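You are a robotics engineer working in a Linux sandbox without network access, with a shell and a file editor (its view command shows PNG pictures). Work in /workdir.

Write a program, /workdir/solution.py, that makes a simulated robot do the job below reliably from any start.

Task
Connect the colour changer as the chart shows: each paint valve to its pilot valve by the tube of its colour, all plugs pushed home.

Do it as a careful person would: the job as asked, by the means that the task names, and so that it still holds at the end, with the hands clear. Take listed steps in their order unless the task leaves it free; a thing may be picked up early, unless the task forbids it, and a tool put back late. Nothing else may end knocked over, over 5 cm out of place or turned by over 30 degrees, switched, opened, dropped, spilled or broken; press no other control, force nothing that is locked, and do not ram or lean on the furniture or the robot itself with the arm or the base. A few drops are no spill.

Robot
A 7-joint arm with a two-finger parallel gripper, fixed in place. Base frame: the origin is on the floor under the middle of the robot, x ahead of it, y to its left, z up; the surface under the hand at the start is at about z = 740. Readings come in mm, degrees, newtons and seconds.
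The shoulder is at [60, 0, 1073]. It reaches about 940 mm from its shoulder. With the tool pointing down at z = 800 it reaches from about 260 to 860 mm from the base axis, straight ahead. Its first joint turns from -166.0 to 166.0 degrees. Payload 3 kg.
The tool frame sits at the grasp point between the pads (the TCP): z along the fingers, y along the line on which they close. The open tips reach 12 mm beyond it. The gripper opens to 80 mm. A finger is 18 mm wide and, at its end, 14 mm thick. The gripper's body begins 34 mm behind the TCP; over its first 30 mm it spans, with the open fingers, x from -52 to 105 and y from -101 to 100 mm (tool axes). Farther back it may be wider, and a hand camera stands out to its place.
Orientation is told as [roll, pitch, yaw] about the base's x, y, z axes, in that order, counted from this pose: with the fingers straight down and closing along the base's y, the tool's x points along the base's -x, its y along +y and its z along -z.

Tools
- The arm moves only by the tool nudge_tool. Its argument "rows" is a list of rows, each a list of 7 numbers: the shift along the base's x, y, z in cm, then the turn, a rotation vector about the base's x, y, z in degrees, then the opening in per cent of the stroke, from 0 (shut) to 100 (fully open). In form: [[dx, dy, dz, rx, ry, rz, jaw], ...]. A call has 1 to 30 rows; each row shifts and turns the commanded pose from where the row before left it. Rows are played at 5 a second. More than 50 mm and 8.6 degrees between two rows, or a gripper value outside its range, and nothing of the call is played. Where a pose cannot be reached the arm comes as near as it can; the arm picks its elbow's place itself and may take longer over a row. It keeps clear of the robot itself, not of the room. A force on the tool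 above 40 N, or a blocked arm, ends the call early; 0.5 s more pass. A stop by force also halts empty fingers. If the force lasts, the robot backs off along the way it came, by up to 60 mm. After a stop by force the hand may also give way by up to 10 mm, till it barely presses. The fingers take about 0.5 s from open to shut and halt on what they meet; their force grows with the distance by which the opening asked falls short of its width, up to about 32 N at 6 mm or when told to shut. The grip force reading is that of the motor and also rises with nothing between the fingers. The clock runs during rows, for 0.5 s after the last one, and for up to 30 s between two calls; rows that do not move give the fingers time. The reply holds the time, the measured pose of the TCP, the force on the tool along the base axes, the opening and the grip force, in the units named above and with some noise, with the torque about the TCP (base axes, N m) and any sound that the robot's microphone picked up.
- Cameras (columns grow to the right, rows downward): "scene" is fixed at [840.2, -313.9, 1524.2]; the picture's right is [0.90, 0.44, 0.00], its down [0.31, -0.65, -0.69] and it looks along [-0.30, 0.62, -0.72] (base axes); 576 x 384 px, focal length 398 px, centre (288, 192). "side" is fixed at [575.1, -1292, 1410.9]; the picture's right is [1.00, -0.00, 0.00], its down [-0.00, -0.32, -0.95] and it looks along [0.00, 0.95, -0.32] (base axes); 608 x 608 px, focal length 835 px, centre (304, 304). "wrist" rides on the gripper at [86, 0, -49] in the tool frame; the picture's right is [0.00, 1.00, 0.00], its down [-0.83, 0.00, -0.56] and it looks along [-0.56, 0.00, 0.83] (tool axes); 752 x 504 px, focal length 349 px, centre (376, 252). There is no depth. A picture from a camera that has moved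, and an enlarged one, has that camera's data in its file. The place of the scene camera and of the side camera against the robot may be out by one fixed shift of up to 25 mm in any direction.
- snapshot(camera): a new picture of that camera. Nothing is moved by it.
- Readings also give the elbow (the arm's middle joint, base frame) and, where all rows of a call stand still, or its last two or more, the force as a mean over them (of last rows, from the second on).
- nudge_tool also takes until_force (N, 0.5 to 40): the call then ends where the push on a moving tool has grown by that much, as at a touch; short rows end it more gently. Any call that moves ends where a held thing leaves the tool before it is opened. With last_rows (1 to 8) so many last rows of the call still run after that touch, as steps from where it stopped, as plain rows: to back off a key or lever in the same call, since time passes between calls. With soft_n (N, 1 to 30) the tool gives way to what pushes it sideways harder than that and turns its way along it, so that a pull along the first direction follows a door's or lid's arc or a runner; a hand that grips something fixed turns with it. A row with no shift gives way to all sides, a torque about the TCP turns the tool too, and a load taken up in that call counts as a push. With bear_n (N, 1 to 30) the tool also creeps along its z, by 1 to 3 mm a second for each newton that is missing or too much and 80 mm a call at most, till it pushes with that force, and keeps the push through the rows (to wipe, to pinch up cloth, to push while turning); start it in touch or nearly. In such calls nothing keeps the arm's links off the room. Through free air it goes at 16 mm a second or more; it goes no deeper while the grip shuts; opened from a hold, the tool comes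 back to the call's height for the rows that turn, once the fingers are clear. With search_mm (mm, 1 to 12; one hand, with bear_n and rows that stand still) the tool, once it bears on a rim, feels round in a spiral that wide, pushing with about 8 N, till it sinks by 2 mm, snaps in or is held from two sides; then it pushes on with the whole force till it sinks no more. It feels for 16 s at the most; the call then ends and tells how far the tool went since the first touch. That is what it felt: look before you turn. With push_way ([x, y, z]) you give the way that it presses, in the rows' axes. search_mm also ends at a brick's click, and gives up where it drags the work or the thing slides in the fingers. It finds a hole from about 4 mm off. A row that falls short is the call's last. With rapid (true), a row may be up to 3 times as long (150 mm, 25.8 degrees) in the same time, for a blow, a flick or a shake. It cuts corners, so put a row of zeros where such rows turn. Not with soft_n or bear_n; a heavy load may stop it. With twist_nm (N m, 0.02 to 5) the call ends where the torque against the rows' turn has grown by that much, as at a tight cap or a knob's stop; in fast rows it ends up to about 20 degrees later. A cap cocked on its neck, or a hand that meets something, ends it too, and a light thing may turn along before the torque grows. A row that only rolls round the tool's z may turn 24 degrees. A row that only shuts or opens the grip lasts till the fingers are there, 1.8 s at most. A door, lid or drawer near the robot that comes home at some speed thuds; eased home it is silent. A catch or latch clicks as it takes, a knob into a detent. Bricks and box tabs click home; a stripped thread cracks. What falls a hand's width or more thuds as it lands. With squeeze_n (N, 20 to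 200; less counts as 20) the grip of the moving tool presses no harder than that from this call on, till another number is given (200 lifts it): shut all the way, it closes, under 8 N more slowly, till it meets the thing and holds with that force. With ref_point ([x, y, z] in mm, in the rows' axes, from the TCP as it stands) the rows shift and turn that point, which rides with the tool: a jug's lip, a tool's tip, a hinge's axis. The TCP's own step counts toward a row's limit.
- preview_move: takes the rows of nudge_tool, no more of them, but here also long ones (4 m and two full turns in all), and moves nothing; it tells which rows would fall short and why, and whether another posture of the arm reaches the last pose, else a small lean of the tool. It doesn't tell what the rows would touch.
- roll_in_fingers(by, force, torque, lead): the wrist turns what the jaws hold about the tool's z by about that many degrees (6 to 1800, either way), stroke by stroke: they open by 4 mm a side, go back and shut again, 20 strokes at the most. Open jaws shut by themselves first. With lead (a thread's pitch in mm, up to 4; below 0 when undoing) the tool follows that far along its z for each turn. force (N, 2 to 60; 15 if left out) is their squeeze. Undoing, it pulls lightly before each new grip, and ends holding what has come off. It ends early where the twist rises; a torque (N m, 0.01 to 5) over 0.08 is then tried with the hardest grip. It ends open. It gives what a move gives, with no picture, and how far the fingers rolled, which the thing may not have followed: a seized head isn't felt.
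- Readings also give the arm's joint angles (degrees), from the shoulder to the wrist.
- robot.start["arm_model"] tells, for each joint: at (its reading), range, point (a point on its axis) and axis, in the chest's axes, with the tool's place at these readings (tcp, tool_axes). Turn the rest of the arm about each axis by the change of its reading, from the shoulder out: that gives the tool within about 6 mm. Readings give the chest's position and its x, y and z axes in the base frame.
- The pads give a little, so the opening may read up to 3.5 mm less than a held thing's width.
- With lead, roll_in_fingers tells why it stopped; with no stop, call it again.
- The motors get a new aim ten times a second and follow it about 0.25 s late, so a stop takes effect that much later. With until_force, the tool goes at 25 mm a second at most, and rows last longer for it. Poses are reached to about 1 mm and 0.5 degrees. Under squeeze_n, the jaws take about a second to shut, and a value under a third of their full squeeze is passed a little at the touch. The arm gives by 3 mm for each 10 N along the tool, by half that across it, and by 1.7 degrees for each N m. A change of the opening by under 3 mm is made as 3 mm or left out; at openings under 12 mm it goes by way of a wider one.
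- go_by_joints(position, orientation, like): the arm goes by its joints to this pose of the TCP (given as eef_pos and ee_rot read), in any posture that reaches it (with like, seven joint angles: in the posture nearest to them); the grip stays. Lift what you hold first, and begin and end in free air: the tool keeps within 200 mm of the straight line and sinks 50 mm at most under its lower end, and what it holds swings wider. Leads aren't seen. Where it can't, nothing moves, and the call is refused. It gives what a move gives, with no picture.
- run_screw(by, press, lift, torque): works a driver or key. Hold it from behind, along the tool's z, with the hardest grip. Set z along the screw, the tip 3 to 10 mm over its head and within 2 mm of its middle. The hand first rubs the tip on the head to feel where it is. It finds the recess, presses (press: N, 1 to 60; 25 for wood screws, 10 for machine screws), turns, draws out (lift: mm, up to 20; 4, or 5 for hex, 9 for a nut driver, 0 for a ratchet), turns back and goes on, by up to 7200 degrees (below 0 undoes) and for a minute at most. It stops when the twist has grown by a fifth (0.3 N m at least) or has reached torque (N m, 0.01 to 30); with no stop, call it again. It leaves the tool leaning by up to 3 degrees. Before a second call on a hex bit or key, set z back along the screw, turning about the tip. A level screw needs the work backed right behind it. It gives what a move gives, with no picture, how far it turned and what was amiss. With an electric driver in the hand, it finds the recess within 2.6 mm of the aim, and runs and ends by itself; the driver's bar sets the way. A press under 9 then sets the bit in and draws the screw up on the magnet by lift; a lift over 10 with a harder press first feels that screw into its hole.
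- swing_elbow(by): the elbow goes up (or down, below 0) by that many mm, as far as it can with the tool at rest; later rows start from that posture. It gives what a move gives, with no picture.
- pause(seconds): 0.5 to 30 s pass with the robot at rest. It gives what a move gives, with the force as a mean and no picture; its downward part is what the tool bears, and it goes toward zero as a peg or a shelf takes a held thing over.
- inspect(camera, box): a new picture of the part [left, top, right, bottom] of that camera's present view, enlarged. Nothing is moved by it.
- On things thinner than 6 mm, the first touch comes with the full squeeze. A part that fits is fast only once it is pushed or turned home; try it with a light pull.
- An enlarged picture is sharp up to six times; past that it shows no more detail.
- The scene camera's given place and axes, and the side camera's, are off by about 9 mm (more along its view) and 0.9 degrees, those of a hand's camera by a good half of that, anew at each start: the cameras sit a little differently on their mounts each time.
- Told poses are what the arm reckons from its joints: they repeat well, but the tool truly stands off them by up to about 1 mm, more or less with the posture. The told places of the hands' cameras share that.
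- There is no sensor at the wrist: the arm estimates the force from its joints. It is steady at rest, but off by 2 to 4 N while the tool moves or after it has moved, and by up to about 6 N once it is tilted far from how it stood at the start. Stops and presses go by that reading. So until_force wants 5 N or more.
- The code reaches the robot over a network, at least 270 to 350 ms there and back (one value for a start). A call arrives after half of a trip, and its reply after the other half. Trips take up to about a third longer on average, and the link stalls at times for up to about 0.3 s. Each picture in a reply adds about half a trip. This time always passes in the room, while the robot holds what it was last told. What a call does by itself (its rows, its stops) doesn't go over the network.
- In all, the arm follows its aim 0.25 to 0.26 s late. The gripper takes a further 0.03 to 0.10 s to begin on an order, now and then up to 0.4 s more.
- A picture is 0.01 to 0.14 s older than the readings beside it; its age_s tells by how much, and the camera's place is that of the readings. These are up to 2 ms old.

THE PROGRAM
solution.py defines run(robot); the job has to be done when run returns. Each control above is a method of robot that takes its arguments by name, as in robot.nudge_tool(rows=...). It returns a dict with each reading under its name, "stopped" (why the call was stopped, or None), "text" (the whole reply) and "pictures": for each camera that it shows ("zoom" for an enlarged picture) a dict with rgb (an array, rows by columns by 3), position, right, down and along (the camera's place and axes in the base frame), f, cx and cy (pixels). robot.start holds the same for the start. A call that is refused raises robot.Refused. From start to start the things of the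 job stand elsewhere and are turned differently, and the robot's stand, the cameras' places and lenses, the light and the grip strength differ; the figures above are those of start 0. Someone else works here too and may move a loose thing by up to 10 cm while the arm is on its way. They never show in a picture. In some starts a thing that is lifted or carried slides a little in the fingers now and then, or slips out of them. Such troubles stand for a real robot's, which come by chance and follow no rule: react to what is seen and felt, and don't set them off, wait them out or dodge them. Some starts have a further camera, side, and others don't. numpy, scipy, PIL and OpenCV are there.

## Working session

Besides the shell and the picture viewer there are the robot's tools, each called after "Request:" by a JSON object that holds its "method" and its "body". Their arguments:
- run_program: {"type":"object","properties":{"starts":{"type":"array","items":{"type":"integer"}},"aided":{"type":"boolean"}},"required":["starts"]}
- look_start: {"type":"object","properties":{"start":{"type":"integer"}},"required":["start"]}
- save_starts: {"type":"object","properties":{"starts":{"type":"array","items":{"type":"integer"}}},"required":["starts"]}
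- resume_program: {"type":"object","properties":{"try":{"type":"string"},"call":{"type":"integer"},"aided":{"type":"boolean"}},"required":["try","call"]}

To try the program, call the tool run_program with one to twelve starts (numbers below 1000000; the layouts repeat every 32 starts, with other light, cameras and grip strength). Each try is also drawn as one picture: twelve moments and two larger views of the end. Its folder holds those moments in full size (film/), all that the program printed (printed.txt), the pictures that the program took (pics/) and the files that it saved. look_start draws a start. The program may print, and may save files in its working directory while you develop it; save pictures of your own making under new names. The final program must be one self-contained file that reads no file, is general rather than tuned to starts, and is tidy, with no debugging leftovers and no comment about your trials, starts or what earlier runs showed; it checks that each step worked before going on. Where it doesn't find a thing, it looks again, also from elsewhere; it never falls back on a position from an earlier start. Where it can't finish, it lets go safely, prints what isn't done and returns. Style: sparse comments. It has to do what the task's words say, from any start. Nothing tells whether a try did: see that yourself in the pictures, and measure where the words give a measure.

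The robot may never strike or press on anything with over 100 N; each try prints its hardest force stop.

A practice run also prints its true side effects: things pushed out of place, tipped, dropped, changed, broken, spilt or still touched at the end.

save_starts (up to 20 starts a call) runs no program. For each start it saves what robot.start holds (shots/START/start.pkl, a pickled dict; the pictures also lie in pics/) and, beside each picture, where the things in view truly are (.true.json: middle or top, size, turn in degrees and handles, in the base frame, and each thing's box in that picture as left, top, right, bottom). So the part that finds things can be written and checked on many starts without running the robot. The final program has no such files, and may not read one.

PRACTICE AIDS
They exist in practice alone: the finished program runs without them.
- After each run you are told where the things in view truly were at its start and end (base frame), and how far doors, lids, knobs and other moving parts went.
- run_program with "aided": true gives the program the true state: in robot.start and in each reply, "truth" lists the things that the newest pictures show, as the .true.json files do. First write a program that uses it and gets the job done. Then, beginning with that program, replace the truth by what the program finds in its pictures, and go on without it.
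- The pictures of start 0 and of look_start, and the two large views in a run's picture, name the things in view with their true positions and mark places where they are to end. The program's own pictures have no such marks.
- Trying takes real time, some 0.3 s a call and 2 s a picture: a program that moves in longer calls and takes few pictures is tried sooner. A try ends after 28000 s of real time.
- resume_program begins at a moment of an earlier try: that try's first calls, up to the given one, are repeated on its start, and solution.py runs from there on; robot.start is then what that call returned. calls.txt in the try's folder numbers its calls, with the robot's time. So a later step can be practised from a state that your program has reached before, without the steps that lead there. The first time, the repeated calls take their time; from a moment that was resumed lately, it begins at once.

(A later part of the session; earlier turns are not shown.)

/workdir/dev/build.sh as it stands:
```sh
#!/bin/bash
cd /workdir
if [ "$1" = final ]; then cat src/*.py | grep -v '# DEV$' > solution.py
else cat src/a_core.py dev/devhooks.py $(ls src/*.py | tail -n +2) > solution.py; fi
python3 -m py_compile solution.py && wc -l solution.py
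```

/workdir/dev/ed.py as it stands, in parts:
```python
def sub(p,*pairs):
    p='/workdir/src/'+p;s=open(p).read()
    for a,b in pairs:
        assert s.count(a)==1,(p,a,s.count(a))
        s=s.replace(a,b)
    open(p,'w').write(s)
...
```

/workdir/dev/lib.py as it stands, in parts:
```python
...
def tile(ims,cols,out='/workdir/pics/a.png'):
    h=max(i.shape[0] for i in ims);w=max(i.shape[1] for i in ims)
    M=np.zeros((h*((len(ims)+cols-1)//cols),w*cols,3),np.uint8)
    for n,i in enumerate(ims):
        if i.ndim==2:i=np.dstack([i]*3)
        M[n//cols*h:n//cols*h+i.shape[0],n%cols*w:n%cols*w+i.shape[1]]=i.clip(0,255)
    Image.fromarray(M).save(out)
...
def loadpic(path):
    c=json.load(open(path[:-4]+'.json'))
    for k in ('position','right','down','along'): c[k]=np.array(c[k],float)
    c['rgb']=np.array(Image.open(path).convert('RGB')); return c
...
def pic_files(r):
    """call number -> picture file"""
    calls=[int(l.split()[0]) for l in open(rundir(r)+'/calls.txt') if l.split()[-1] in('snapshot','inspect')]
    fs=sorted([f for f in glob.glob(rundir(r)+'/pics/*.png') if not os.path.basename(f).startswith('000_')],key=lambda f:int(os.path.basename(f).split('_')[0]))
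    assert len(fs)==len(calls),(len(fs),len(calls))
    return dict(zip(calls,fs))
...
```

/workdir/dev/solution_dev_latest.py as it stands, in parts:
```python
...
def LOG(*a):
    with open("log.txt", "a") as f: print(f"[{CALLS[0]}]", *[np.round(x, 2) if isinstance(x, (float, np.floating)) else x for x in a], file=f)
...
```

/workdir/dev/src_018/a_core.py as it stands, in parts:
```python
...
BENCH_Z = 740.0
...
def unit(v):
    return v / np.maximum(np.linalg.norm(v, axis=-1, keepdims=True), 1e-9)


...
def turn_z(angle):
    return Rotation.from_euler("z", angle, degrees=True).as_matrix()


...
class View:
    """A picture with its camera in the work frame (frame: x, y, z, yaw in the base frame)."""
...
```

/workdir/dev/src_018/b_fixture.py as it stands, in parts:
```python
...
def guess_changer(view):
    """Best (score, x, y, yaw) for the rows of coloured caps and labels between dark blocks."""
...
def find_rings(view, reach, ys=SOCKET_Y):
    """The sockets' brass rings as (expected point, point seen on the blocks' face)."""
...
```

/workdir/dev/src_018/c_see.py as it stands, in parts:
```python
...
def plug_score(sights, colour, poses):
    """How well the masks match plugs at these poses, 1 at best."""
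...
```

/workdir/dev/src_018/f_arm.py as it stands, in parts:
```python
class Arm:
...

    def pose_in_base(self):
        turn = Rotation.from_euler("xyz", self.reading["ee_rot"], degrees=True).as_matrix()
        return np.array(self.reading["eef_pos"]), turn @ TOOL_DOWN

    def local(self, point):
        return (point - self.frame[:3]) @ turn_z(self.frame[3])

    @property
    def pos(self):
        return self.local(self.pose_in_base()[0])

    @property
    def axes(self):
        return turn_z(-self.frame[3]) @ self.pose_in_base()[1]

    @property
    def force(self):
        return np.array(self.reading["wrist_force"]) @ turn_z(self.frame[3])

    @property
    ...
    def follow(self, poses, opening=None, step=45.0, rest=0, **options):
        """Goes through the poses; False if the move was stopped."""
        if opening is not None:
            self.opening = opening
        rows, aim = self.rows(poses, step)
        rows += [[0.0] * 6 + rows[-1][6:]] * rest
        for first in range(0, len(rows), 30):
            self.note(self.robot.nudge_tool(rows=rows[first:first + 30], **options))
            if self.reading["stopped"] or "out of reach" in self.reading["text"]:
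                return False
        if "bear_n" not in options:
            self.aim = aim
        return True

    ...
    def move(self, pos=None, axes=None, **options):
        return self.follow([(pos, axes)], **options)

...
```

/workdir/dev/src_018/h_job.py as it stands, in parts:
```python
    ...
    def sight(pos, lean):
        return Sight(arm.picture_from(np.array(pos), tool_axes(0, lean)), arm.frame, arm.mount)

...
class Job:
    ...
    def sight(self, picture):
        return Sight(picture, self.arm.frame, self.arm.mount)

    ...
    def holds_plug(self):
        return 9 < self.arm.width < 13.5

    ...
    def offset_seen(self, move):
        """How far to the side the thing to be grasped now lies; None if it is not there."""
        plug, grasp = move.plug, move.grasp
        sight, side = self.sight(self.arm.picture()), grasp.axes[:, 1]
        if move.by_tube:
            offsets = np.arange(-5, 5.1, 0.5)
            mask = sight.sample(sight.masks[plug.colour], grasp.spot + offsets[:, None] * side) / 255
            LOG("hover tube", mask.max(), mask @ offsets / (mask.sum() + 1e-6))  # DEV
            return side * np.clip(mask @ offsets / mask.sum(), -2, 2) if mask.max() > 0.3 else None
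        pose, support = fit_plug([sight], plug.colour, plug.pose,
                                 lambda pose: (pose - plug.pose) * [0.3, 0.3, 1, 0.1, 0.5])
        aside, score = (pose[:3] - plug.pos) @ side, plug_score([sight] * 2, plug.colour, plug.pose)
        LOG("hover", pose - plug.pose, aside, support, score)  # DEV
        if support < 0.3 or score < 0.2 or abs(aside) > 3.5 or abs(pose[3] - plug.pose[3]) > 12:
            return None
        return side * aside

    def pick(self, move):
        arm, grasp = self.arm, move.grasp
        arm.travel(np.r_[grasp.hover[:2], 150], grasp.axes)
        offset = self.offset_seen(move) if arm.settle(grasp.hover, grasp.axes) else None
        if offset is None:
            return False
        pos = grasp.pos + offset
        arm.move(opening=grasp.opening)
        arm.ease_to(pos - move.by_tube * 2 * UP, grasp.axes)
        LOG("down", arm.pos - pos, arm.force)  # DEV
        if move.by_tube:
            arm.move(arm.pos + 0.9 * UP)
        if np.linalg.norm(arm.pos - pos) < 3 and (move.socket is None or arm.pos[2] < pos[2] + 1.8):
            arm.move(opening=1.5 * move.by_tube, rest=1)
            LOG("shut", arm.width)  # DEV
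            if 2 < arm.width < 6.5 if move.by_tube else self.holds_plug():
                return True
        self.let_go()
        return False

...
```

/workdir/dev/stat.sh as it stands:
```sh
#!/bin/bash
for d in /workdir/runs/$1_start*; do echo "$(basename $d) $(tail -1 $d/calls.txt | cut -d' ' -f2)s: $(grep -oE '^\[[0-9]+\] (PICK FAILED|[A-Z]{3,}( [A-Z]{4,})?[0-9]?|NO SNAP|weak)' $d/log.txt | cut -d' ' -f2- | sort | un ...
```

```bash
cd /workdir/dev && cat ed.py && python3 - <<'EOF'
from ed import *
sub('h_job.py',
("""        aside, score = (pose[:3] - plug.pos) @ side, plug_score([sight] * 2, plug.colour, plug.pose)
        LOG("hover", pose - plug.pose, aside, support, score)  # DEV
        if support < 0.3 or score < 0.2 or abs(aside) > 3.5 or abs(pose[3] - plug.pose[3]) > 12:
            return None
        return side * aside
""",
"""        shift, score = pose[:3] - plug.pos, plug_score([sight] * 2, plug.colour, pose)
        across_view = np.linalg.norm(np.cross(shift, unit(plug.pos - sight.pos)))
        LOG("hover", pose - plug.pose, shift @ side, support, score, across_view)  # DEV
        if min(support, score) < 0.3 or across_view > 4.5 or abs(pose[3] - plug.pose[3]) > 12:
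            return None
        return side * (shift @ side)
"""),
("arm.pos[2] < pos[2] + 1.8","arm.pos[2] < pos[2] + 2.1"),
("if 2 < arm.width < 6.5 if move.by_tube else self.holds_plug():","if (1 < arm.width < 6.5) if move.by_tube else self.holds_plug():"),
)
sub('f_arm.py',
("""        if "bear_n" not in options:
            self.aim = aim
""","""        self.aim = aim
"""),
("""    @property
    def force(self):
        return np.array(self.reading["wrist_force"]) @ turn_z(self.frame[3])

""","""    @property  # DEV
    def force(self): return np.array(self.reading["wrist_force"]) @ turn_z(self.frame[3])  # DEV
"""))
EOF
cd /workdir; grep -n "\.force\|\.info" src/*.py | grep -v "# DEV"; grep -h -B3 "PICK FAILED" runs/01[78]_start*/log.txt | grep -E "down|shut" | cut -c1-150 | head -50
```

```text
def sub(p,*pairs):
    p='/workdir/src/'+p;s=open(p).read()
    for a,b in pairs:
        assert s.count(a)==1,(p,a,s.count(a))
        s=s.replace(a,b)
    open(p,'w').write(s)
def between(p,a,b,new):
    p='/workdir/src/'+p;s=open(p).read();i=s.index(a);j=s.index(b,i) if b else len(s)
    open(p,'w').write(s[:i]+new+s[j:])
[54] down [ 0.2 -0.1 -0.7] [-3.5  1.3  6.5]
[56] shut 1.8
[526] down [ 0.1 -0.4 -1.8] [-0.6 -0.3  0.6]
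[528] shut 0.0
[735] down [-0.3  0.2 -1.7] [-0.6  0.6 -0.8]
[737] shut 0.0
[838] down [-0.6  0.6 -1.7] [-0.4  0.4  0.3]
[840] shut 0.0
[895] down [-0.8 -0.2 -1.1] [0.6 0.2 0.4]
[897] shut 0.0
[955] down [-0.7  0.3 -1.6] [-0.6 -0.4 -0.3]
[957] shut 0.0
[1012] down [ 0.8  0.5 -2. ] [-1.8  1.   0.1]
[1014] shut 0.0
[1069] down [ 0.7  0.2 -2. ] [-0.9 -0.9  0.1]
[1071] shut 0.0
[272] down [-0.   0.5  0.4] [-0.7  0.6 -1.1]
[273] shut 0.0
[549] down [-0.1 -0.3  2.6] [-2.3 -0.8  6.6]
[871] down [-0.2 -0.4  1.8] [-3.3 -2.1  2.9]
[54] down [-0.4 -0.9 -0.4] [-5.   2.5  8.4]
[56] shut 1.6
[91] down [ 0.4 -0.6 -0.4] [-1.5  0.6  6.5]
[93] shut 2.0
```

```bash
cd /workdir; grep -B4 "shut 0.0" runs/01[78]_start*/log.txt | grep -E "PICK|LIFT|DRAG|hover" | cut -c1-210
```

```text
runs/017_start24312/log.txt-[518] LIFT orange [-234.9  203.8    6.9  -19.4    0.4] to [-280.  180.   30.] [-409.5  221.8   13. ] 75.57 0.0 True cost 4.26 0.18
runs/017_start24312/log.txt-[524] hover tube 1.0 2.04
runs/017_start24312/log.txt-[730] LIFT orange [-235.   203.2    6.8  -17.7    0.7] to [-280. -160.   30.] [-397.4  238.3   13. ] 39.87 0.0 True cost 3.51 0.05
runs/017_start24312/log.txt-[733] hover tube 1.0 2.22
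runs/017_start24312/log.txt-[833] LIFT orange [-233.1  174.4   12.4   -2.3   13.1] to [-280.   40. -110.] [-397.5  207.6   13. ] -57.92 0.0 True cost 5.53 0.18
runs/017_start24312/log.txt-[836] hover tube 1.0 -1.94
runs/017_start24312/log.txt-[890] LIFT orange [-219.9  185.2    6.5  -18.8    0.1] to [-280. -160.   30.] [-379.   246.4   13. ] 11.17 0.0 True cost 3.71 0.0
runs/017_start24312/log.txt-[893] hover tube 1.0 0.39
runs/017_start24312/log.txt-[950] LIFT orange [-220.   185.2    6.5  -19.     0.4] to [-280. -140.   30.] [-395.2  235.5   13. ] 52.5 0.0 True cost 4.05 0.79
runs/017_start24312/log.txt-[953] hover tube 1.0 1.46
runs/017_start24312/log.txt-[1007] LIFT orange [-233.   174.4   11.5   -2.5   15.1] to [-280. -160.  -50.] [-383.1  194.5   13. ] -30.49 0.0 True cost 5.58 0.03
runs/017_start24312/log.txt-[1010] hover tube 1.0 -0.42
runs/017_start24312/log.txt-[1064] LIFT orange [-232.5  173.4    7.3   -6.9   -0.9] to [-280.   40.  -90.] [-397.9  207.8   13. ] -35.4 0.0 True cost 5.9 1.03
runs/017_start24312/log.txt-[1067] hover tube 1.0 -3.5
runs/017_start25/log.txt-[267] PICK red [ 13.2 384.5   8.7  26.   -1.1] to 119.0 [  8.1 383.5  18. ] -14.02 25.0 False cost 2.1 2.1
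runs/017_start25/log.txt-[270] hover [ 6.4 -0.7 -5.   2.2  2.4] 0.84 0.99 0.59
```

```bash
cd /workdir && dev/build.sh && cp -r src dev/src_019 && cp solution.py dev/solution_019.py && python3 -c "print([s%32 for s in (40007,40040,40073,40106,40140,40173,40206,40239,40272,40305,40339,40383)])"; df -h /workdir | tail -1
```

```text
1689 solution.py
[7, 8, 9, 10, 12, 13, 14, 15, 16, 17, 19, 31]
/dev/vda        252G   11G   71G  13% /
```

Request:
{"method": "run_program", "body": {"starts": [40007,40040,40073,40106,40140,40173,40206,40239,40272,40305,40339,40383]}}

```text
start 40007: the program ran to its end; ended at 2055 s after 1211 calls; force stops 0; side effects: none; picture: runs/020_start40007/film.png
truly, at the start (base frame, mm): red tube middle [288.0, 466.0, 743.0]; red plug middle [333.0, 570.0, 746.0], turned -36.0 degrees; red plug middle [372.0, 542.0, 746.0], turned -36.0 degrees; orange tube middle [265.0, 194.0, 742.0]; orange plug middle [304.0, 300.0, 746.0], turned -32.0 degrees; orange plug middle [344.0, 275.0, 746.0], turned -32.0 degrees; yellow tube middle [357.0, 267.0, 743.0]; yellow plug middle [404.0, 368.0, 746.0], turned -80.0 degrees; yellow plug middle [412.0, 321.0, 746.0], turned -80.0 degrees; green tube middle [434.0, 114.0, 743.0]; green plug middle [475.0, 219.0, 746.0], turned -34.0 degrees; green plug middle [515.0, 192.0, 746.0], turned -34.0 degrees; blue tube middle [553.0, 72.0, 747.0]; blue plug middle [597.0, 176.0, 746.0], turned -42.0 degrees; blue plug middle [633.0, 144.0, 746.0], turned -42.0 degrees; purple tube middle [506.0, 18.0, 743.0]
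truly, at the end (base frame, mm): red tube middle [416.0, 324.0, 761.0]; red plug middle [444.0, 446.0, 780.0], turned -46.0 degrees; red plug middle [538.0, 352.0, 779.0], turned -45.0 degrees; orange tube middle [452.0, 286.0, 761.0]; orange plug middle [492.0, 398.0, 779.0], turned -45.0 degrees; orange plug middle [562.0, 328.0, 780.0], turned -45.0 degrees; yellow tube middle [455.0, 319.0, 762.0]; yellow plug middle [420.0, 471.0, 779.0], turned -46.0 degrees; yellow plug middle [586.0, 304.0, 779.0], turned -46.0 degrees; green tube middle [469.0, 283.0, 760.0]; green plug middle [468.0, 423.0, 780.0], turned -46.0 degrees; green plug middle [610.0, 280.0, 780.0], turned -45.0 degrees; blue tube middle [664.0, 101.0, 765.0]; blue plug middle [634.0, 256.0, 780.0], turned -44.0 degrees; blue plug middle [800.0, 90.0, 780.0], turned -45.0 degrees; purple tube middle [629.0, 111.0, 761.0]
All eight tubes are connected as the chart shows.

start 40040: the program ran to its end; ended at 2176 s after 1250 calls; force stops 0; side effects: none; picture: runs/020_start40040/film.png
truly, at the start (base frame, mm): red tube middle [280.0, 606.0, 743.0]; red plug middle [302.0, 717.0, 746.0], turned -24.0 degrees; red plug middle [346.0, 698.0, 746.0], turned -23.0 degrees; orange tube middle [266.0, 448.0, 743.0]; orange plug middle [330.0, 542.0, 746.0], turned -47.0 degrees; orange plug middle [363.0, 507.0, 746.0], turned -47.0 degrees; yellow tube middle [348.0, 318.0, 743.0]; yellow plug middle [401.0, 418.0, 746.0], turned -40.0 degrees; yellow plug middle [438.0, 386.0, 746.0], turned -40.0 degrees; green tube middle [390.0, 250.0, 743.0]; green plug middle [465.0, 335.0, 746.0], turned -54.0 degrees; green plug middle [493.0, 296.0, 746.0], turned -54.0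 degrees; blue tube middle [480.0, 246.0, 743.0]; blue plug middle [554.0, 333.0, 746.0], turned -58.0 degrees; blue plug middle [580.0, 293.0, 746.0], turned -58.0 degrees; purple tube middle [598.0, 127.0, 744.0]
truly, at the end (base frame, mm): red tube middle [382.0, 430.0, 759.0]; red plug middle [408.0, 553.0, 780.0], turned -45.0 degrees; red plug middle [502.0, 459.0, 779.0], turned -45.0 degrees; orange tube middle [415.0, 393.0, 761.0]; orange plug middle [456.0, 505.0, 779.0], turned -45.0 degrees; orange plug middle [526.0, 435.0, 779.0], turned -45.0 degrees; yellow tube middle [403.0, 429.0, 760.0]; yellow plug middle [384.0, 577.0, 780.0], turned -45.0 degrees; yellow plug middle [550.0, 411.0, 780.0], turned -45.0 degrees; green tube middle [433.0, 389.0, 761.0]; green plug middle [432.0, 529.0, 780.0], turned -45.0 degrees; green plug middle [574.0, 387.0, 780.0], turned -45.0 degrees; blue tube middle [620.0, 213.0, 761.0]; blue plug middle [598.0, 362.0, 779.0], turned -45.0 degrees; blue plug middle [765.0, 196.0, 780.0], turned -45.0 degrees; purple tube middle [595.0, 217.0, 763.0]
All eight tubes are connected as the chart shows.

start 40073: the program ran to its end; ended at 48 s after 33 calls; force stops 0; side effects: none; picture: runs/020_start40073/film.png
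truly, at the start (base frame, mm): red tube middle [173.0, 610.0, 743.0]; red plug middle [267.0, 671.0, 746.0], turned -69.0 degrees; red plug middle [284.0, 626.0, 746.0], turned -69.0 degrees; orange tube middle [287.0, 431.0, 743.0]; orange plug middle [297.0, 543.0, 746.0], turned -18.0 degrees; orange plug middle [343.0, 529.0, 746.0], turned -18.0 degrees; yellow tube middle [342.0, 303.0, 743.0]; yellow plug middle [398.0, 401.0, 746.0], turned -42.0 degrees; yellow plug middle [434.0, 369.0, 746.0], turned -42.0 degrees; green tube middle [456.0, 358.0, 744.0]; green plug middle [492.0, 464.0, 746.0], turned -31.0 degrees; green plug middle [534.0, 439.0, 746.0], turned -31.0 degrees; blue tube middle [524.0, 252.0, 743.0]; blue plug middle [530.0, 367.0, 746.0], turned -15.0 degrees; blue plug middle [575.0, 351.0, 746.0], turned -15.0 degrees; purple tube middle [585.0, 147.0, 745.0]
truly, at the end (base frame, mm): red tube middle [173.0, 610.0, 743.0]; red plug middle [267.0, 671.0, 746.0], turned -69.0 degrees; red plug middle [284.0, 626.0, 746.0], turned -69.0 degrees; orange tube middle [287.0, 431.0, 743.0]; orange plug middle [297.0, 543.0, 746.0], turned -18.0 degrees; orange plug middle [343.0, 529.0, 746.0], turned -18.0 degrees; yellow tube middle [342.0, 303.0, 743.0]; yellow plug middle [398.0, 401.0, 746.0], turned -42.0 degrees; yellow plug middle [434.0, 369.0, 746.0], turned -42.0 degrees; green tube middle [456.0, 358.0, 744.0]; green plug middle [492.0, 464.0, 746.0], turned -31.0 degrees; green plug middle [534.0, 439.0, 746.0], turned -31.0 degrees; blue tube middle [524.0, 252.0, 743.0]; blue plug middle [530.0, 367.0, 746.0], turned -15.0 degrees; blue plug middle [575.0, 351.0, 746.0], turned -15.0 degrees; purple tube middle [585.0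, 147.0, 745.0]
Not done: red, orange, yellow, green, blue, purple, white, brown (the sockets could not be measured).

start 40106: the program ran to its end; ended at 1882 s after 1118 calls; force stops 1, the hardest at 40 N; side effects: none; picture: runs/020_start40106/film.png
truly, at the start (base frame, mm): red tube middle [182.0, 603.0, 743.0]; red plug middle [262.0, 683.0, 746.0], turned -57.0 degrees; red plug middle [288.0, 643.0, 746.0], turned -57.0 degrees; orange tube middle [228.0, 513.0, 743.0]; orange plug middle [327.0, 568.0, 746.0], turned -73.0 degrees; orange plug middle [341.0, 522.0, 746.0], turned -73.0 degrees; yellow tube middle [269.0, 302.0, 743.0]; yellow plug middle [320.0, 403.0, 746.0], turned -39.0 degrees; yellow plug middle [358.0, 372.0, 746.0], turned -39.0 degrees; green tube middle [384.0, 289.0, 743.0]; green plug middle [439.0, 393.0, 746.0], turned -35.0 degrees; green plug middle [467.0, 357.0, 746.0], turned -39.0 degrees; blue tube middle [412.0, 202.0, 743.0]; blue plug middle [483.0, 288.0, 746.0], turned -49.0 degrees; blue plug middle [509.0, 258.0, 746.0], turned -50.0 degrees; purple tube middle [491.0, 139.0, 743.0]
truly, at the end (base frame, mm): red tube middle [345.0, 466.0, 761.0]; red plug middle [373.0, 588.0, 780.0], turned -45.0 degrees; red plug middle [467.0, 494.0, 779.0], turned -45.0 degrees; orange tube middle [381.0, 428.0, 761.0]; orange plug middle [421.0, 540.0, 780.0], turned -46.0 degrees; orange plug middle [491.0, 470.0, 780.0], turned -45.0 degrees; yellow tube middle [367.0, 465.0, 760.0]; yellow plug middle [349.0, 612.0, 780.0], turned -46.0 degrees; yellow plug middle [515.0, 446.0, 780.0], turned -45.0 degrees; green tube middle [398.0, 425.0, 760.0]; green plug middle [397.0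, 564.0, 780.0], turned -45.0 degrees; green plug middle [539.0, 422.0, 780.0], turned -45.0 degrees; blue tube middle [580.0, 249.0, 767.0]; blue plug middle [563.0, 398.0, 780.0], turned -45.0 degrees; blue plug middle [729.0, 232.0, 780.0], turned -45.0 degrees; purple tube middle [560.0, 252.0, 760.0]
All eight tubes are connected as the chart shows.

start 40140: the program ran to its end; ended at 2667 s after 1413 calls; force stops 1, the hardest at 40 N; side effects: none; picture: runs/020_start40140/film.png
truly, at the start (base frame, mm): red tube middle [184.0, 515.0, 743.0]; red plug middle [249.0, 607.0, 746.0], turned -47.0 degrees; red plug middle [282.0, 572.0, 746.0], turned -47.0 degrees; orange tube middle [209.0, 308.0, 743.0]; orange plug middle [209.0, 421.0, 746.0], turned -12.0 degrees; orange plug middle [256.0, 411.0, 746.0], turned -12.0 degrees; yellow tube middle [253.0, 430.0, 746.0]; yellow plug middle [328.0, 514.0, 746.0], turned -55.0 degrees; yellow plug middle [355.0, 474.0, 746.0], turned -55.0 degrees; green tube middle [344.0, 302.0, 743.0]; green plug middle [420.0, 386.0, 746.0], turned -54.0 degrees; green plug middle [448.0, 347.0, 746.0], turned -54.0 degrees; blue tube middle [424.0, 137.0, 744.0]; blue plug middle [422.0, 249.0, 746.0], turned -9.0 degrees; blue plug middle [468.0, 241.0, 746.0], turned -12.0 degrees; purple tube middle [455.0, 72.0, 745.0]
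truly, at the end (base frame, mm): red tube middle [311.0, 430.0, 760.0]; red plug middle [337.0, 552.0, 779.0], turned -46.0 degrees; red plug middle [432.0, 458.0, 779.0], turned -46.0 degrees; orange tube middle [345.0, 393.0, 760.0]; orange plug middle [386.0, 504.0, 780.0], turned -45.0 degrees; orange plug middle [456.0, 434.0, 780.0], turned -45.0 degrees; yellow tube middle [332.0, 426.0, 766.0]; yellow plug middle [314.0, 577.0, 779.0], turned -45.0 degrees; yellow plug middle [480.0, 410.0, 779.0], turned -45.0 degrees; green tube middle [363.0, 389.0, 760.0]; green plug middle [362.0, 528.0, 780.0], turned -45.0 degrees; green plug middle [504.0, 386.0, 779.0], turned -44.0 degrees; blue tube middle [547.0, 214.0, 761.0]; blue plug middle [694.0, 196.0, 780.0], turned 135.0 degrees; blue plug middle [528.0, 362.0, 780.0], turned 136.0 degrees; purple tube middle [522.0, 219.0, 760.0]
All eight tubes are connected as the chart shows.

start 40173: the program ran to its end; ended at 1940 s after 1111 calls; force stops 1, the hardest at 40 N; side effects: none; picture: runs/020_start40173/film.png
truly, at the start (base frame, mm): red tube middle [85.0, 465.0, 744.0]; red plug middle [152.0, 551.0, 748.0], turned 147.0 degrees; red plug middle [178.0, 518.0, 746.0], turned 114.0 degrees; orange tube middle [153.0, 366.0, 743.0]; orange plug middle [215.0, 458.0, 746.0], turned -50.0 degrees; orange plug middle [250.0, 426.0, 746.0], turned -46.0 degrees; yellow tube middle [283.0, 398.0, 743.0]; yellow plug middle [345.0, 493.0, 746.0], turned -46.0 degrees; yellow plug middle [379.0, 459.0, 746.0], turned -46.0 degrees; green tube middle [345.0, 266.0, 743.0]; green plug middle [388.0, 371.0, 746.0], turned -35.0 degrees; green plug middle [427.0, 343.0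, 746.0], turned -35.0 degrees; blue tube middle [474.0, 194.0, 743.0]; blue plug middle [498.0, 305.0, 746.0], turned -25.0 degrees; blue plug middle [542.0, 285.0, 746.0], turned -25.0 degrees; purple tube middle [498.0, 98.0, 743.0]
truly, at the end (base frame, mm): red tube middle [310.0, 430.0, 765.0]; red plug middle [432.0, 458.0, 780.0], turned 135.0 degrees; red plug middle [338.0, 553.0, 780.0], turned 134.0 degrees; orange tube middle [345.0, 393.0, 760.0]; orange plug middle [386.0, 504.0, 780.0], turned -45.0 degrees; orange plug middle [456.0, 434.0, 780.0], turned -45.0 degrees; yellow tube middle [332.0, 430.0, 760.0]; yellow plug middle [314.0, 577.0, 779.0], turned -45.0 degrees; yellow plug middle [480.0, 410.0, 780.0], turned -45.0 degrees; green tube middle [363.0, 389.0, 760.0]; green plug middle [362.0, 529.0, 780.0], turned -45.0 degrees; green plug middle [504.0, 386.0, 780.0], turned -45.0 degrees; blue tube middle [546.0, 215.0, 761.0]; blue plug middle [528.0, 362.0, 779.0], turned -45.0 degrees; blue plug middle [694.0, 196.0, 780.0], turned -45.0 degrees; purple tube middle [526.0, 215.0, 758.0]
All eight tubes are connected as the chart shows.

start 40206: the program ran to its end; ended at 1725 s after 1051 calls; force stops 4, the hardest at 40 N; side effects: none; picture: runs/020_start40206/film.png
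truly, at the start (base frame, mm): red tube middle [110.0, 504.0, 743.0]; red plug middle [194.0, 580.0, 746.0], turned -60.0 degrees; red plug middle [218.0, 539.0, 746.0], turned -60.0 degrees; orange tube middle [244.0, 474.0, 743.0]; orange plug middle [290.0, 578.0, 746.0], turned -36.0 degrees; orange plug middle [329.0, 550.0, 746.0], turned -36.0 degrees; yellow tube middle [274.0, 385.0, 743.0]; yellow plug middle [334.0, 482.0, 746.0], turned -44.0 degrees; yellow plug middle [368.0, 448.0, 746.0], turned -44.0 degrees; green tube middle [397.0, 365.0, 743.0]; green plug middle [456.0, 462.0, 746.0], turned -43.0 degrees; green plug middle [490.0, 429.0, 746.0], turned -43.0 degrees; blue tube middle [473.0, 247.0, 743.0]; blue plug middle [534.0, 342.0, 746.0], turned -45.0 degrees; blue plug middle [568.0, 309.0, 746.0], turned -45.0 degrees; purple tube middle [405.0, 156.0, 743.0]
truly, at the end (base frame, mm): red tube middle [346.0, 465.0, 762.0]; red plug middle [373.0, 588.0, 780.0], turned -46.0 degrees; red plug middle [467.0, 494.0, 780.0], turned -45.0 degrees; orange tube middle [380.0, 428.0, 759.0]; orange plug middle [421.0, 540.0, 779.0], turned -45.0 degrees; orange plug middle [491.0, 470.0, 779.0], turned -45.0 degrees; yellow tube middle [366.0, 464.0, 764.0]; yellow plug middle [349.0, 612.0, 780.0], turned -45.0 degrees; yellow plug middle [515.0, 446.0, 779.0], turned -45.0 degrees; green tube middle [399.0, 424.0, 759.0]; green plug middle [397.0, 564.0, 779.0], turned -46.0 degrees; green plug middle [539.0, 422.0, 779.0], turned -45.0 degrees; blue tube middle [581.0, 251.0, 760.0]; blue plug middle [563.0, 397.0, 779.0], turned -44.0 degrees; blue plug middle [729.0, 232.0, 780.0], turned -45.0 degrees; purple tube middle [560.0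, 251.0, 760.0]
All eight tubes are connected as the chart shows.

start 40239: the program ran to its end; ended at 1976 s after 1127 calls; force stops 1, the hardest at 40 N; side effects: none; picture: runs/020_start40239/film.png
truly, at the start (base frame, mm): red tube middle [76.0, 541.0, 743.0]; red plug middle [157.0, 620.0, 747.0], turned -57.0 degrees; red plug middle [182.0, 580.0, 746.0], turned -58.0 degrees; orange tube middle [178.0, 621.0, 743.0]; orange plug middle [279.0, 674.0, 746.0], turned -74.0 degrees; orange plug middle [291.0, 628.0, 746.0], turned -74.0 degrees; yellow tube middle [308.0, 490.0, 743.0]; yellow plug middle [354.0, 594.0, 746.0], turned -36.0 degrees; yellow plug middle [393.0, 565.0, 746.0], turned -36.0 degrees; green tube middle [375.0, 389.0, 744.0]; green plug middle [416.0, 494.0, 746.0], turned -33.0 degrees; green plug middle [456.0, 468.0, 746.0], turned -34.0 degrees; blue tube middle [381.0, 339.0, 744.0]; blue plug middle [472.0, 405.0, 747.0], turned -66.0 degrees; blue plug middle [492.0, 361.0, 746.0], turned -66.0 degrees; purple tube middle [552.0, 283.0, 743.0]
truly, at the end (base frame, mm): red tube middle [345.0, 536.0, 761.0]; red plug middle [373.0, 659.0, 780.0], turned -45.0 degrees; red plug middle [467.0, 565.0, 780.0], turned -45.0 degrees; orange tube middle [380.0, 500.0, 759.0]; orange plug middle [421.0, 611.0, 780.0], turned -46.0 degrees; orange plug middle [491.0, 541.0, 780.0], turned -45.0 degrees; yellow tube middle [368.0, 534.0, 758.0]; yellow plug middle [349.0, 683.0, 779.0], turned -45.0 degrees; yellow plug middle [515.0, 517.0, 780.0], turned -45.0 degrees; green tube middle [397.0, 495.0, 763.0]; green plug middle [397.0, 635.0, 779.0], turned -45.0 degrees; green plug middle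 [539.0, 493.0, 780.0], turned -45.0 degrees; blue tube middle [581.0, 320.0, 765.0]; blue plug middle [563.0, 469.0, 780.0], turned -45.0 degrees; blue plug middle [729.0, 302.0, 780.0], turned -45.0 degrees; purple tube middle [562.0, 321.0, 759.0]
All eight tubes are connected as the chart shows.

start 40272: the program ran to its end; ended at 2031 s after 1150 calls; force stops 2, the hardest at 40 N; side effects: none; picture: runs/020_start40272/film.png
truly, at the start (base frame, mm): red tube middle [188.0, 506.0, 744.0]; red plug middle [270.0, 584.0, 746.0], turned -59.0 degrees; red plug middle [295.0, 543.0, 746.0], turned -59.0 degrees; orange tube middle [264.0, 515.0, 743.0]; orange plug middle [360.0, 575.0, 746.0], turned -70.0 degrees; orange plug middle [377.0, 530.0, 746.0], turned -70.0 degrees; yellow tube middle [323.0, 386.0, 744.0]; yellow plug middle [401.0, 471.0, 746.0], turned -51.0 degrees; yellow plug middle [427.0, 425.0, 747.0], turned -56.0 degrees; green tube middle [422.0, 383.0, 743.0]; green plug middle [500.0, 464.0, 746.0], turned -55.0 degrees; green plug middle [527.0, 425.0, 746.0], turned -56.0 degrees; blue tube middle [527.0, 183.0, 743.0]; blue plug middle [561.0, 291.0, 746.0], turned -30.0 degrees; blue plug middle [603.0, 267.0, 746.0], turned -30.0 degrees; purple tube middle [648.0, 178.0, 745.0]
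truly, at the end (base frame, mm): red tube middle [416.0, 465.0, 762.0]; red plug middle [443.0, 588.0, 780.0], turned -46.0 degrees; red plug middle [537.0, 494.0, 779.0], turned -45.0 degrees; orange tube middle [450.0, 430.0, 759.0]; orange plug middle [491.0, 540.0, 780.0], turned -45.0 degrees; orange plug middle [561.0, 470.0, 779.0], turned -45.0 degrees; yellow tube middle [437.0, 464.0, 764.0]; yellow plug middle [419.0, 612.0, 780.0], turned -46.0 degrees; yellow plug middle [586.0, 446.0, 780.0], turned -45.0 degrees; green tube middle [470.0, 424.0, 759.0]; green plug middle [467.0, 564.0, 779.0], turned -45.0 degrees; green plug middle [610.0, 422.0, 779.0], turned -45.0 degrees; blue tube middle [651.0, 250.0, 762.0]; blue plug middle [634.0, 398.0, 779.0], turned -45.0 degrees; blue plug middle [800.0, 232.0, 780.0], turned -45.0 degrees; purple tube middle [629.0, 256.0, 757.0]
All eight tubes are connected as the chart shows.

start 40305: the program ran to its end; ended at 1921 s after 1094 calls; force stops 1, the hardest at 40 N; side effects: none; picture: runs/020_start40305/film.png
truly, at the start (base frame, mm): red tube middle [78.0, 426.0, 743.0]; red plug middle [183.0, 468.0, 746.0], turned -81.0 degrees; red plug middle [191.0, 421.0, 746.0], turned -81.0 degrees; orange tube middle [222.0, 394.0, 743.0]; orange plug middle [284.0, 490.0, 746.0], turned -47.0 degrees; orange plug middle [317.0, 455.0, 746.0], turned -47.0 degrees; yellow tube middle [266.0, 243.0, 743.0]; yellow plug middle [323.0, 341.0, 746.0], turned -43.0 degrees; yellow plug middle [358.0, 308.0, 746.0], turned -43.0 degrees; green tube middle [387.0, 287.0, 743.0]; green plug middle [416.0, 399.0, 746.0], turned -32.0 degrees; green plug middle [456.0, 373.0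, 746.0], turned -32.0 degrees; blue tube middle [475.0, 191.0, 743.0]; blue plug middle [524.0, 294.0, 746.0], turned -38.0 degrees; blue plug middle [562.0, 264.0, 746.0], turned -38.0 degrees; purple tube middle [543.0, 93.0, 743.0]
truly, at the end (base frame, mm): red tube middle [343.0, 396.0, 763.0]; red plug middle [373.0, 517.0, 780.0], turned -45.0 degrees; red plug middle [467.0, 423.0, 779.0], turned -45.0 degrees; orange tube middle [383.0, 355.0, 761.0]; orange plug middle [421.0, 469.0, 780.0], turned -45.0 degrees; orange plug middle [491.0, 399.0, 780.0], turned -45.0 degrees; yellow tube middle [367.0, 394.0, 762.0]; yellow plug middle [349.0, 541.0, 779.0], turned -46.0 degrees; yellow plug middle [515.0, 375.0, 780.0], turned -45.0 degrees; green tube middle [402.0, 351.0, 759.0]; green plug middle [397.0, 493.0, 780.0], turned -45.0 degrees; green plug middle [539.0, 351.0, 779.0], turned -45.0 degrees; blue tube middle [581.0, 179.0, 764.0]; blue plug middle [563.0, 327.0, 779.0], turned -44.0 degrees; blue plug middle [729.0, 161.0, 780.0], turned -45.0 degrees; purple tube middle [558.0, 183.0, 759.0]
All eight tubes are connected as the chart shows.

start 40339: the program ran to its end; ended at 2370 s after 1284 calls; force stops 1, the hardest at 40 N; side effects: none; picture: runs/020_start40339/film.png
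truly, at the start (base frame, mm): red tube middle [319.0, 557.0, 745.0]; red plug middle [357.0, 662.0, 746.0], turned -29.0 degrees; red plug middle [399.0, 639.0, 746.0], turned -29.0 degrees; orange tube middle [296.0, 468.0, 743.0]; orange plug middle [366.0, 557.0, 746.0], turned -51.0 degrees; orange plug middle [397.0, 520.0, 746.0], turned -51.0 degrees; yellow tube middle [350.0, 230.0, 743.0]; yellow plug middle [407.0, 328.0, 746.0], turned -42.0 degrees; yellow plug middle [443.0, 296.0, 746.0], turned -42.0 degrees; green tube middle [446.0, 273.0, 743.0]; green plug middle [514.0, 366.0, 746.0], turned -78.0 degrees; green plug middle [524.0, 319.0, 746.0], turned -78.0 degrees; blue tube middle [555.0, 198.0, 743.0]; blue plug middle [599.0, 303.0, 746.0], turned -35.0 degrees; blue plug middle [638.0, 275.0, 746.0], turned -35.0 degrees; purple tube middle [589.0, 81.0, 743.0]
truly, at the end (base frame, mm): red tube middle [420.0, 392.0, 762.0]; red plug middle [538.0, 423.0, 780.0], turned 135.0 degrees; red plug middle [444.0, 517.0, 780.0], turned 135.0 degrees; orange tube middle [450.0, 358.0, 760.0]; orange plug middle [492.0, 469.0, 780.0], turned -45.0 degrees; orange plug middle [562.0, 399.0, 779.0], turned -45.0 degrees; yellow tube middle [438.0, 392.0, 767.0]; yellow plug middle [420.0, 541.0, 780.0], turned -45.0 degrees; yellow plug middle [586.0, 375.0, 780.0], turned -45.0 degrees; green tube middle [484.0, 348.0, 761.0]; green plug middle [468.0, 493.0, 780.0], turned -45.0 degrees; green plug middle [610.0, 351.0, 780.0], turned -45.0 degrees; blue tube middle [652.0, 178.0, 763.0]; blue plug middle [634.0, 327.0, 779.0], turned -45.0 degrees; blue plug middle [800.0, 161.0, 780.0], turned -45.0 degrees; purple tube middle [633.0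, 180.0, 758.0]
All eight tubes are connected as the chart shows.

start 40383: the program ran to its end; ended at 1742 s after 1073 calls; force stops 0; side effects: none; picture: runs/020_start40383/film.png
truly, at the start (base frame, mm): red tube middle [673.0, 286.0, 743.0]; red plug middle [778.0, 246.0, 746.0], turned -123.0 degrees; red plug middle [752.0, 205.0, 746.0], turned -123.0 degrees; orange tube middle [569.0, 149.0, 743.0]; orange plug middle [682.0, 143.0, 746.0], turned -105.0 degrees; orange plug middle [670.0, 96.0, 746.0], turned -105.0 degrees; yellow tube middle [631.0, 10.0, 743.0]; yellow plug middle [744.0, 11.0, 746.0], turned -102.0 degrees; yellow plug middle [735.0, -36.0, 746.0], turned -102.0 degrees; green tube middle [537.0, -55.0, 743.0]; green plug middle [650.0, -68.0, 746.0], turned -108.0 degrees; green plug middle [634.0, -113.0, 746.0], turned -108.0 degrees; blue tube middle [614.0, -205.0, 743.0]; blue plug middle [726.0, -189.0, 746.0], turned -94.0 degrees; blue plug middle [723.0, -236.0, 746.0], turned -94.0 degrees; purple tube middle [549.0, -294.0, 743.0]
truly, at the end (base frame, mm): red tube middle [674.0, 35.0, 761.0]; red plug middle [779.0, 102.0, 780.0], turned -90.0 degrees; red plug middle [779.0, -31.0, 780.0], turned -90.0 degrees; orange tube middle [671.0, -17.0, 760.0]; orange plug middle [779.0, 34.0, 779.0], turned -90.0 degrees; orange plug middle [779.0, -65.0, 779.0], turned -90.0 degrees; yellow tube middle [688.0, 18.0, 760.0]; yellow plug middle [779.0, 136.0, 780.0], turned -90.0 degrees; yellow plug middle [779.0, -99.0, 780.0], turned -90.0 degrees; green tube middle [682.0, -33.0, 759.0]; green plug middle [779.0, 68.0, 779.0], turned -90.0 degrees; green plug middle [779.0, -133.0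, 780.0], turned -90.0 degrees; blue tube middle [688.0, -285.0, 762.0]; blue plug middle [779.0, -167.0, 780.0], turned -90.0 degrees; blue plug middle [779.0, -402.0, 779.0], turned -90.0 degrees; purple tube middle [675.0, -265.0, 759.0]
All eight tubes are connected as the chart shows.
```

```bash
cd /workdir; dev/stat.sh 020; cat runs/020_start40073/log.txt; cut -c1-200 runs/020_start40073/trace.txt; cd dev; python3 - <<'EOF'
from lib import *
P=pic_files('020_start40073')
ims=[cv2.resize(loadpic(f)['rgb'],None,fx=.66,fy=.66,interpolation=cv2.INTER_AREA) for f in list(P.values())[:9]]
tile(ims,3)
EOF
```

```text
020_start40007 2054.7s:  DRAG=2 LIFT=2 PICK=17 PICK FAILED=1 UNWIND=15
020_start40040 2175.9s:  DRAG=3 LIFT=2 PICK=16 SURVEY2=2 UNWIND=11
020_start40073 47.3s:  UNWIND=1
020_start40106 1881.4s:  DRAG=1 LIFT=2 PICK=16 UNWIND=13
020_start40140 2666.5s:  DRAG=4 LIFT=5 MISS=5 PICK=16 UNWIND=17
020_start40173 1939.8s:  DRAG=1 LIFT=1 PICK=16 UNWIND=16
020_start40206 1724.4s:  DRAG=1 PICK=16 ROCK=1 UNWIND=6
020_start40239 1976.0s:  DRAG=1 LIFT=2 MISS=3 NO SNAP=1 PICK=16 ROCK=2 UNWIND=5
020_start40272 2031.1s:  LIFT=3 NO SNAP=1 PICK=16 ROCK=1 UNWIND=9
020_start40305 1920.3s:  DRAG=1 LIFT=1 PICK=16 ROCK=1 UNWIND=10
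020_start40339 2369.9s:  DRAG=1 LIFT=4 MISS=1 PICK=16 SURVEY2=3 UNWIND=11
020_start40383 1741.9s:  DRAG=1 LIFT=1 PICK=16 UNWIND=5
[2] cal 14 [592.6 453.3 735.3  44.8] [-0.   2.  -1.9 -0.1 -0.2 -0.2] 6.63
[4] cal 10 [595.3 457.6 738.1  44.9] [-0.4  6.2 -0.5 -0.3  0.  -0.3] 5.14
[6] cal 10 [593.2 452.4 738.6  45. ] [-3.   5.  -4.9  0.   0.1 -0.4] 4.36
[8] UNWIND [110.4  32.3 -45.8 123.8  16.3  21.8  42.2] [ 97.7 -26.4 -29.7 144.1 -37.4  52.8  75.8] [-265.   186.1  340.2]
[12] cal 5 [593.4 452.2 739.1  45. ] [-3.4  5.3 -5.3  0.   0.1 -0.4] 4.08
[14] cal 9 [593.6 452.  738.9  45. ] [-3.9  5.3 -5.2  0.   0.2 -0.4] 3.69
[17] cal 7 [593.7 452.5 739.6  45. ] [-3.6  6.  -5.3  0.   0.2 -0.4] 3.44
[19] cal 13 [593.5 452.7 739.5  45. ] [-3.4  5.8 -5.3  0.   0.2 -0.4] 3.11
[22] cal 12 [593.5 452.7 739.5  45. ] [-3.4  5.8 -5.3  0.   0.2 -0.4] 2.86
[24] cal 10 [593.5 452.4 739.5  45. ] [-3.7  5.7 -5.4  0.   0.2 -0.4] 2.7
[26] cal 6 [593.5 452.4 739.4  45. ] [-3.6  5.7 -5.3  0.   0.2 -0.4] 2.62
[28] cal 9 [593.5 452.4 739.4  45. ] [-3.6  5.6 -5.4  0.   0.2 -0.4] 2.51
[30] cal 8 [593.5 452.5 739.4  45. ] [-3.6  5.5 -5.3  0.   0.2 -0.4] 2.42
[32] cal 13 [593.4 452.5 739.3  45. ] [-3.5  5.5 -5.4  0.   0.2 -0.4] 2.29
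1 2.7 [-130.    -0.4  220. ] [  0.  -12.1   0. ] F [ 1.2 -0.5 -0.4] w 80.0 [ 57.   6. -17. 133.   6.  29. -11.] []
3 5.1 [-100.     0.5  140.3] [  0.1 -20.    0. ] F [0.8 1.3 0.8] w 80.0 [ 52.  22. -10. 129.  24.  10. -24.] []
5 8.0 [-119.5  229.9  110.3] [ -0.2 -19.8 -29.9] F [ 0.1 -1.  -0.4] w 80.0 [107.  36. -42. 123.  19.  19.  41.] []
7 9.7 [-114.   232.2  139.8] [  0.  -19.9 -30. ] F [ 0.3  0.6 -0.6] w 80.0 [110.  32. -46. 124.  16.  22.  42.] []
8 12.3 [-265.   186.1  340.2] [  0.1 -20.1 -30.1] F [ 2.1 -0.4  0.2] w 80.0 [ 98. -26. -30. 144. -37.  53.  76.] []
9 15.2 [-266.   187.1  340. ] [ 0.  0. 17.] F [ 1.1 -0.5 -1.3] w 80.0 [ 60. -17.   2. 136.   0.  61.  -1.] []
10 16.6 [-266.1  186.9  340.1] [ 0.   0.  16.9] F [ 1.  -0.6 -1.3] w 80.0 [ 60. -17.   2. 136.   0.  61.  -0.] []
11 19.1 [-90.1 199.4 130.1] [20.1 -8.1 -0.2] F [ 0.1 -0.1 -0.9] w 80.0 [ 52.  26.   5. 118.  35.  29. -20.] []
13 21.7 [-80.1  19.1 100.6] [ -0.1 -25.    0.1] F [-0.   1.4  0.2] w 80.0 [ 47.  29.  -1. 126.  33.  -0. -32.] []
15 23.3 [-80.4  19.4 139.6] [ -0.1 -24.9   0.1] F [ 1.6 -0.8 -1. ] w 80.0 [ 52.  24.  -7. 128.  30.   5. -28.] []
16 25.1 [-110.  -150.6  130.3] [-20.  -18.3  -0.1] F [-0.1 -0.  -0.9] w 80.0 [ 66.  32. -38. 126.  13.   6. -18.] []
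18 28.0 [-129.9 -180.7  110.2] [  0.  -22.1  28. ] F [ 0.2 -0.6 -0.3] w 80.0 [  5.  28.  16. 121.  29.  21. -80.] []
20 29.8 [-130.1 -181.7  140.3] [  0.1 -22.1  28. ] F [ 0.6 -1.1 -0.4] w 80.0 [  5.  24.  16. 122.  28.  25. -78.] []
21 31.9 [-100.6   -0.2  165. ] [  0.  -19.9  -0.1] F [ 1.8  0.1 -0.6] w 80.0 [ 43.  17.  -3. 130.  11.  13. -14.] []
23 34.8 [-120.   229.9  135. ] [  0.  -20.2 -30.2] F [ 1.3  0.4 -0.8] w 80.0 [ 97.  26. -33. 126.  -6.  20.  58.] []
25 37.6 [-90.  199.  154.4] [20.  -8.  -0.1] F [0.8 0.7 0.1] w 80.0 [ 47.  23.   9. 118.  30.  30. -16.] []
27 40.2 [-80.2  19.1 125.1] [  0.2 -24.8  -0. ] F [ 2.5 -0.1  0.4] w 80.0 [ 44.  25.  -0. 128.  20.   2. -21.] []
29 42.9 [-110.  -150.8  154.9] [-20.  -18.1  -0.1] F [ 2.5  0.3 -0.5] w 80.0 [ 66.  28. -39. 127.   4.   9. -11.] []
31 45.7 [-129.8 -179.9  134.1] [  0.2 -21.9  27.9] F [1.2 0.4 2.5] w 80.0 [  6.  25.  16. 121.  28.  24. -78.] []
33 47.3 [-129.7 -180.5  179.8] [  0.2 -21.8  27.7] F [ 0.9 -0.5  0.3] w 80.0 [  6.  19.  15. 122.  26.  29. -75.] []
```

View /workdir/pics/a.png

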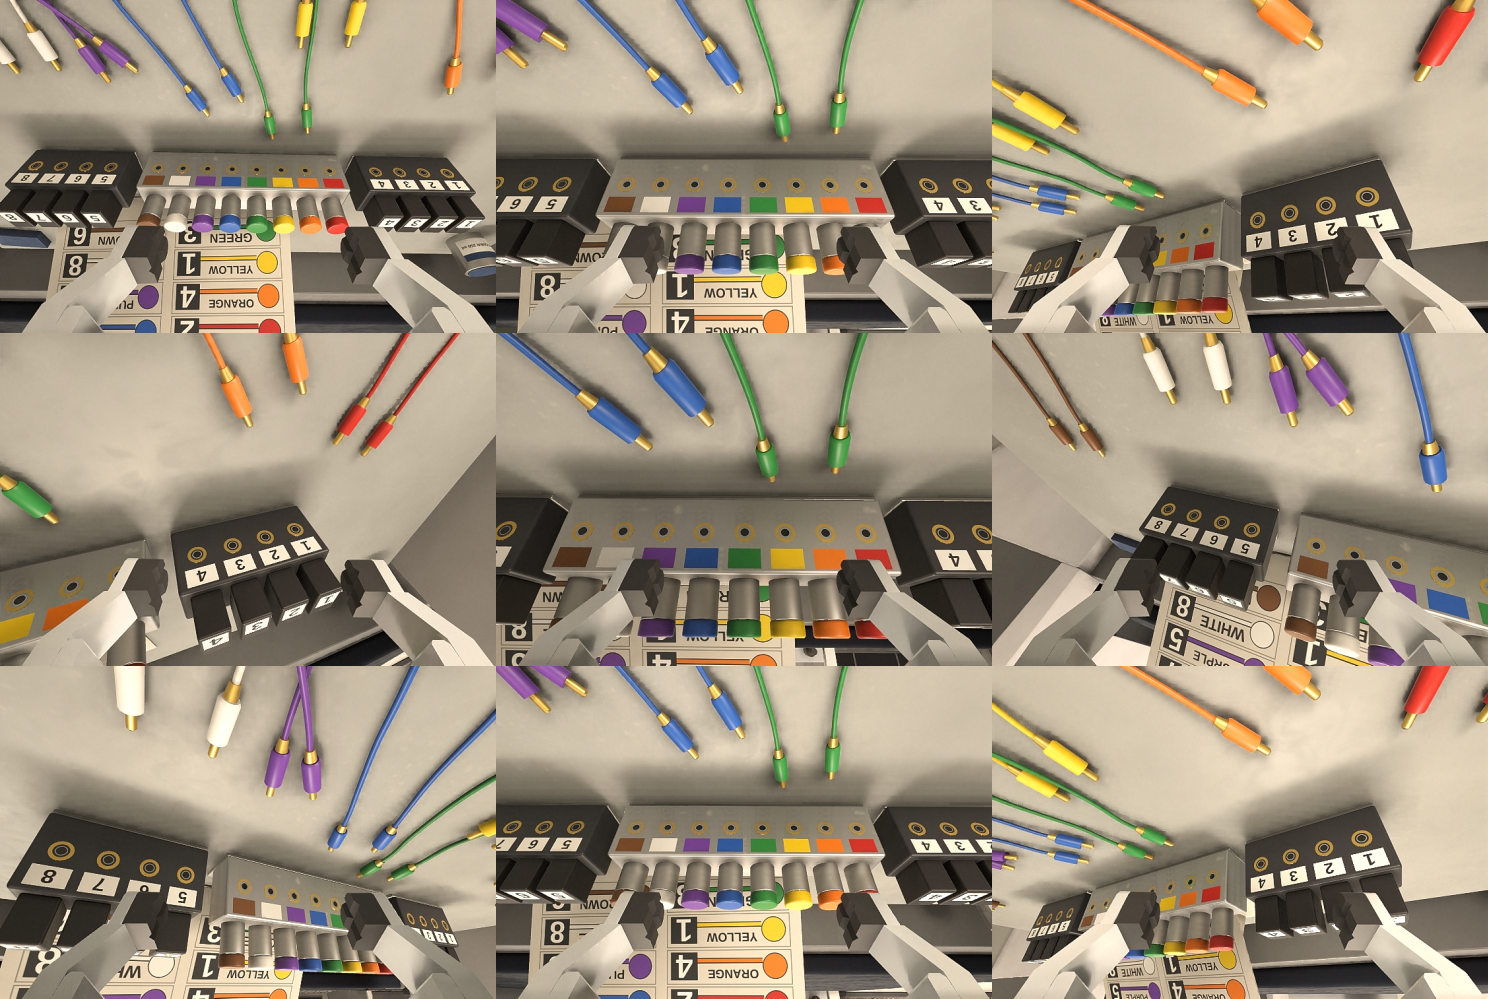

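```bash
cd /workdir/dev; python3 - <<'EOF'
from lib import *
P=pic_files('020_start40073')
p=loadpic(P[2]); base=np.array([0,0,BENCH_Z,0])
s,x,y,yaw=guess_changer(View(p,base)); print(s,x,y,yaw)
v=View(p,np.array([x,y,BENCH_Z,yaw]))
for a,b in find_rings(v,15): print(a,b-a)
EOF
```

```text
13.30058 585.0 445.0 46.0
[  0.  119.   39.8] [ 0.  -5.2  4.8]
[ 0.  85.  39.8] [ 0. -3.  4.]
[ 0.  51.  39.8] [ 0.  -0.9  3.1]
[ 0.  17.  39.8] [0.  0.9 2.5]
[  0.  -17.   39.8] [0.  2.6 1.6]
[  0.  -51.   39.8] [0.  3.9 0.8]
[  0.  -85.   39.8] [0.  5.1 0.1]
[   0.  -119.    39.8] [ 0.   6.  -0.8]
[  0.  252.   39.8] [ 0.  14.5  8.6]
[  0.  218.   39.8] [  0.  -13.1   7.1]
[  0.  184.   39.8] [  0.  -10.2   6.3]
[   0.  -184.    39.8] [ 0.   7.2 -2.3]
[   0.  -218.    39.8] [ 0.   7.5 -3.1]
[   0.  -252.    39.8] [ 0.   7.4 -4. ]
```

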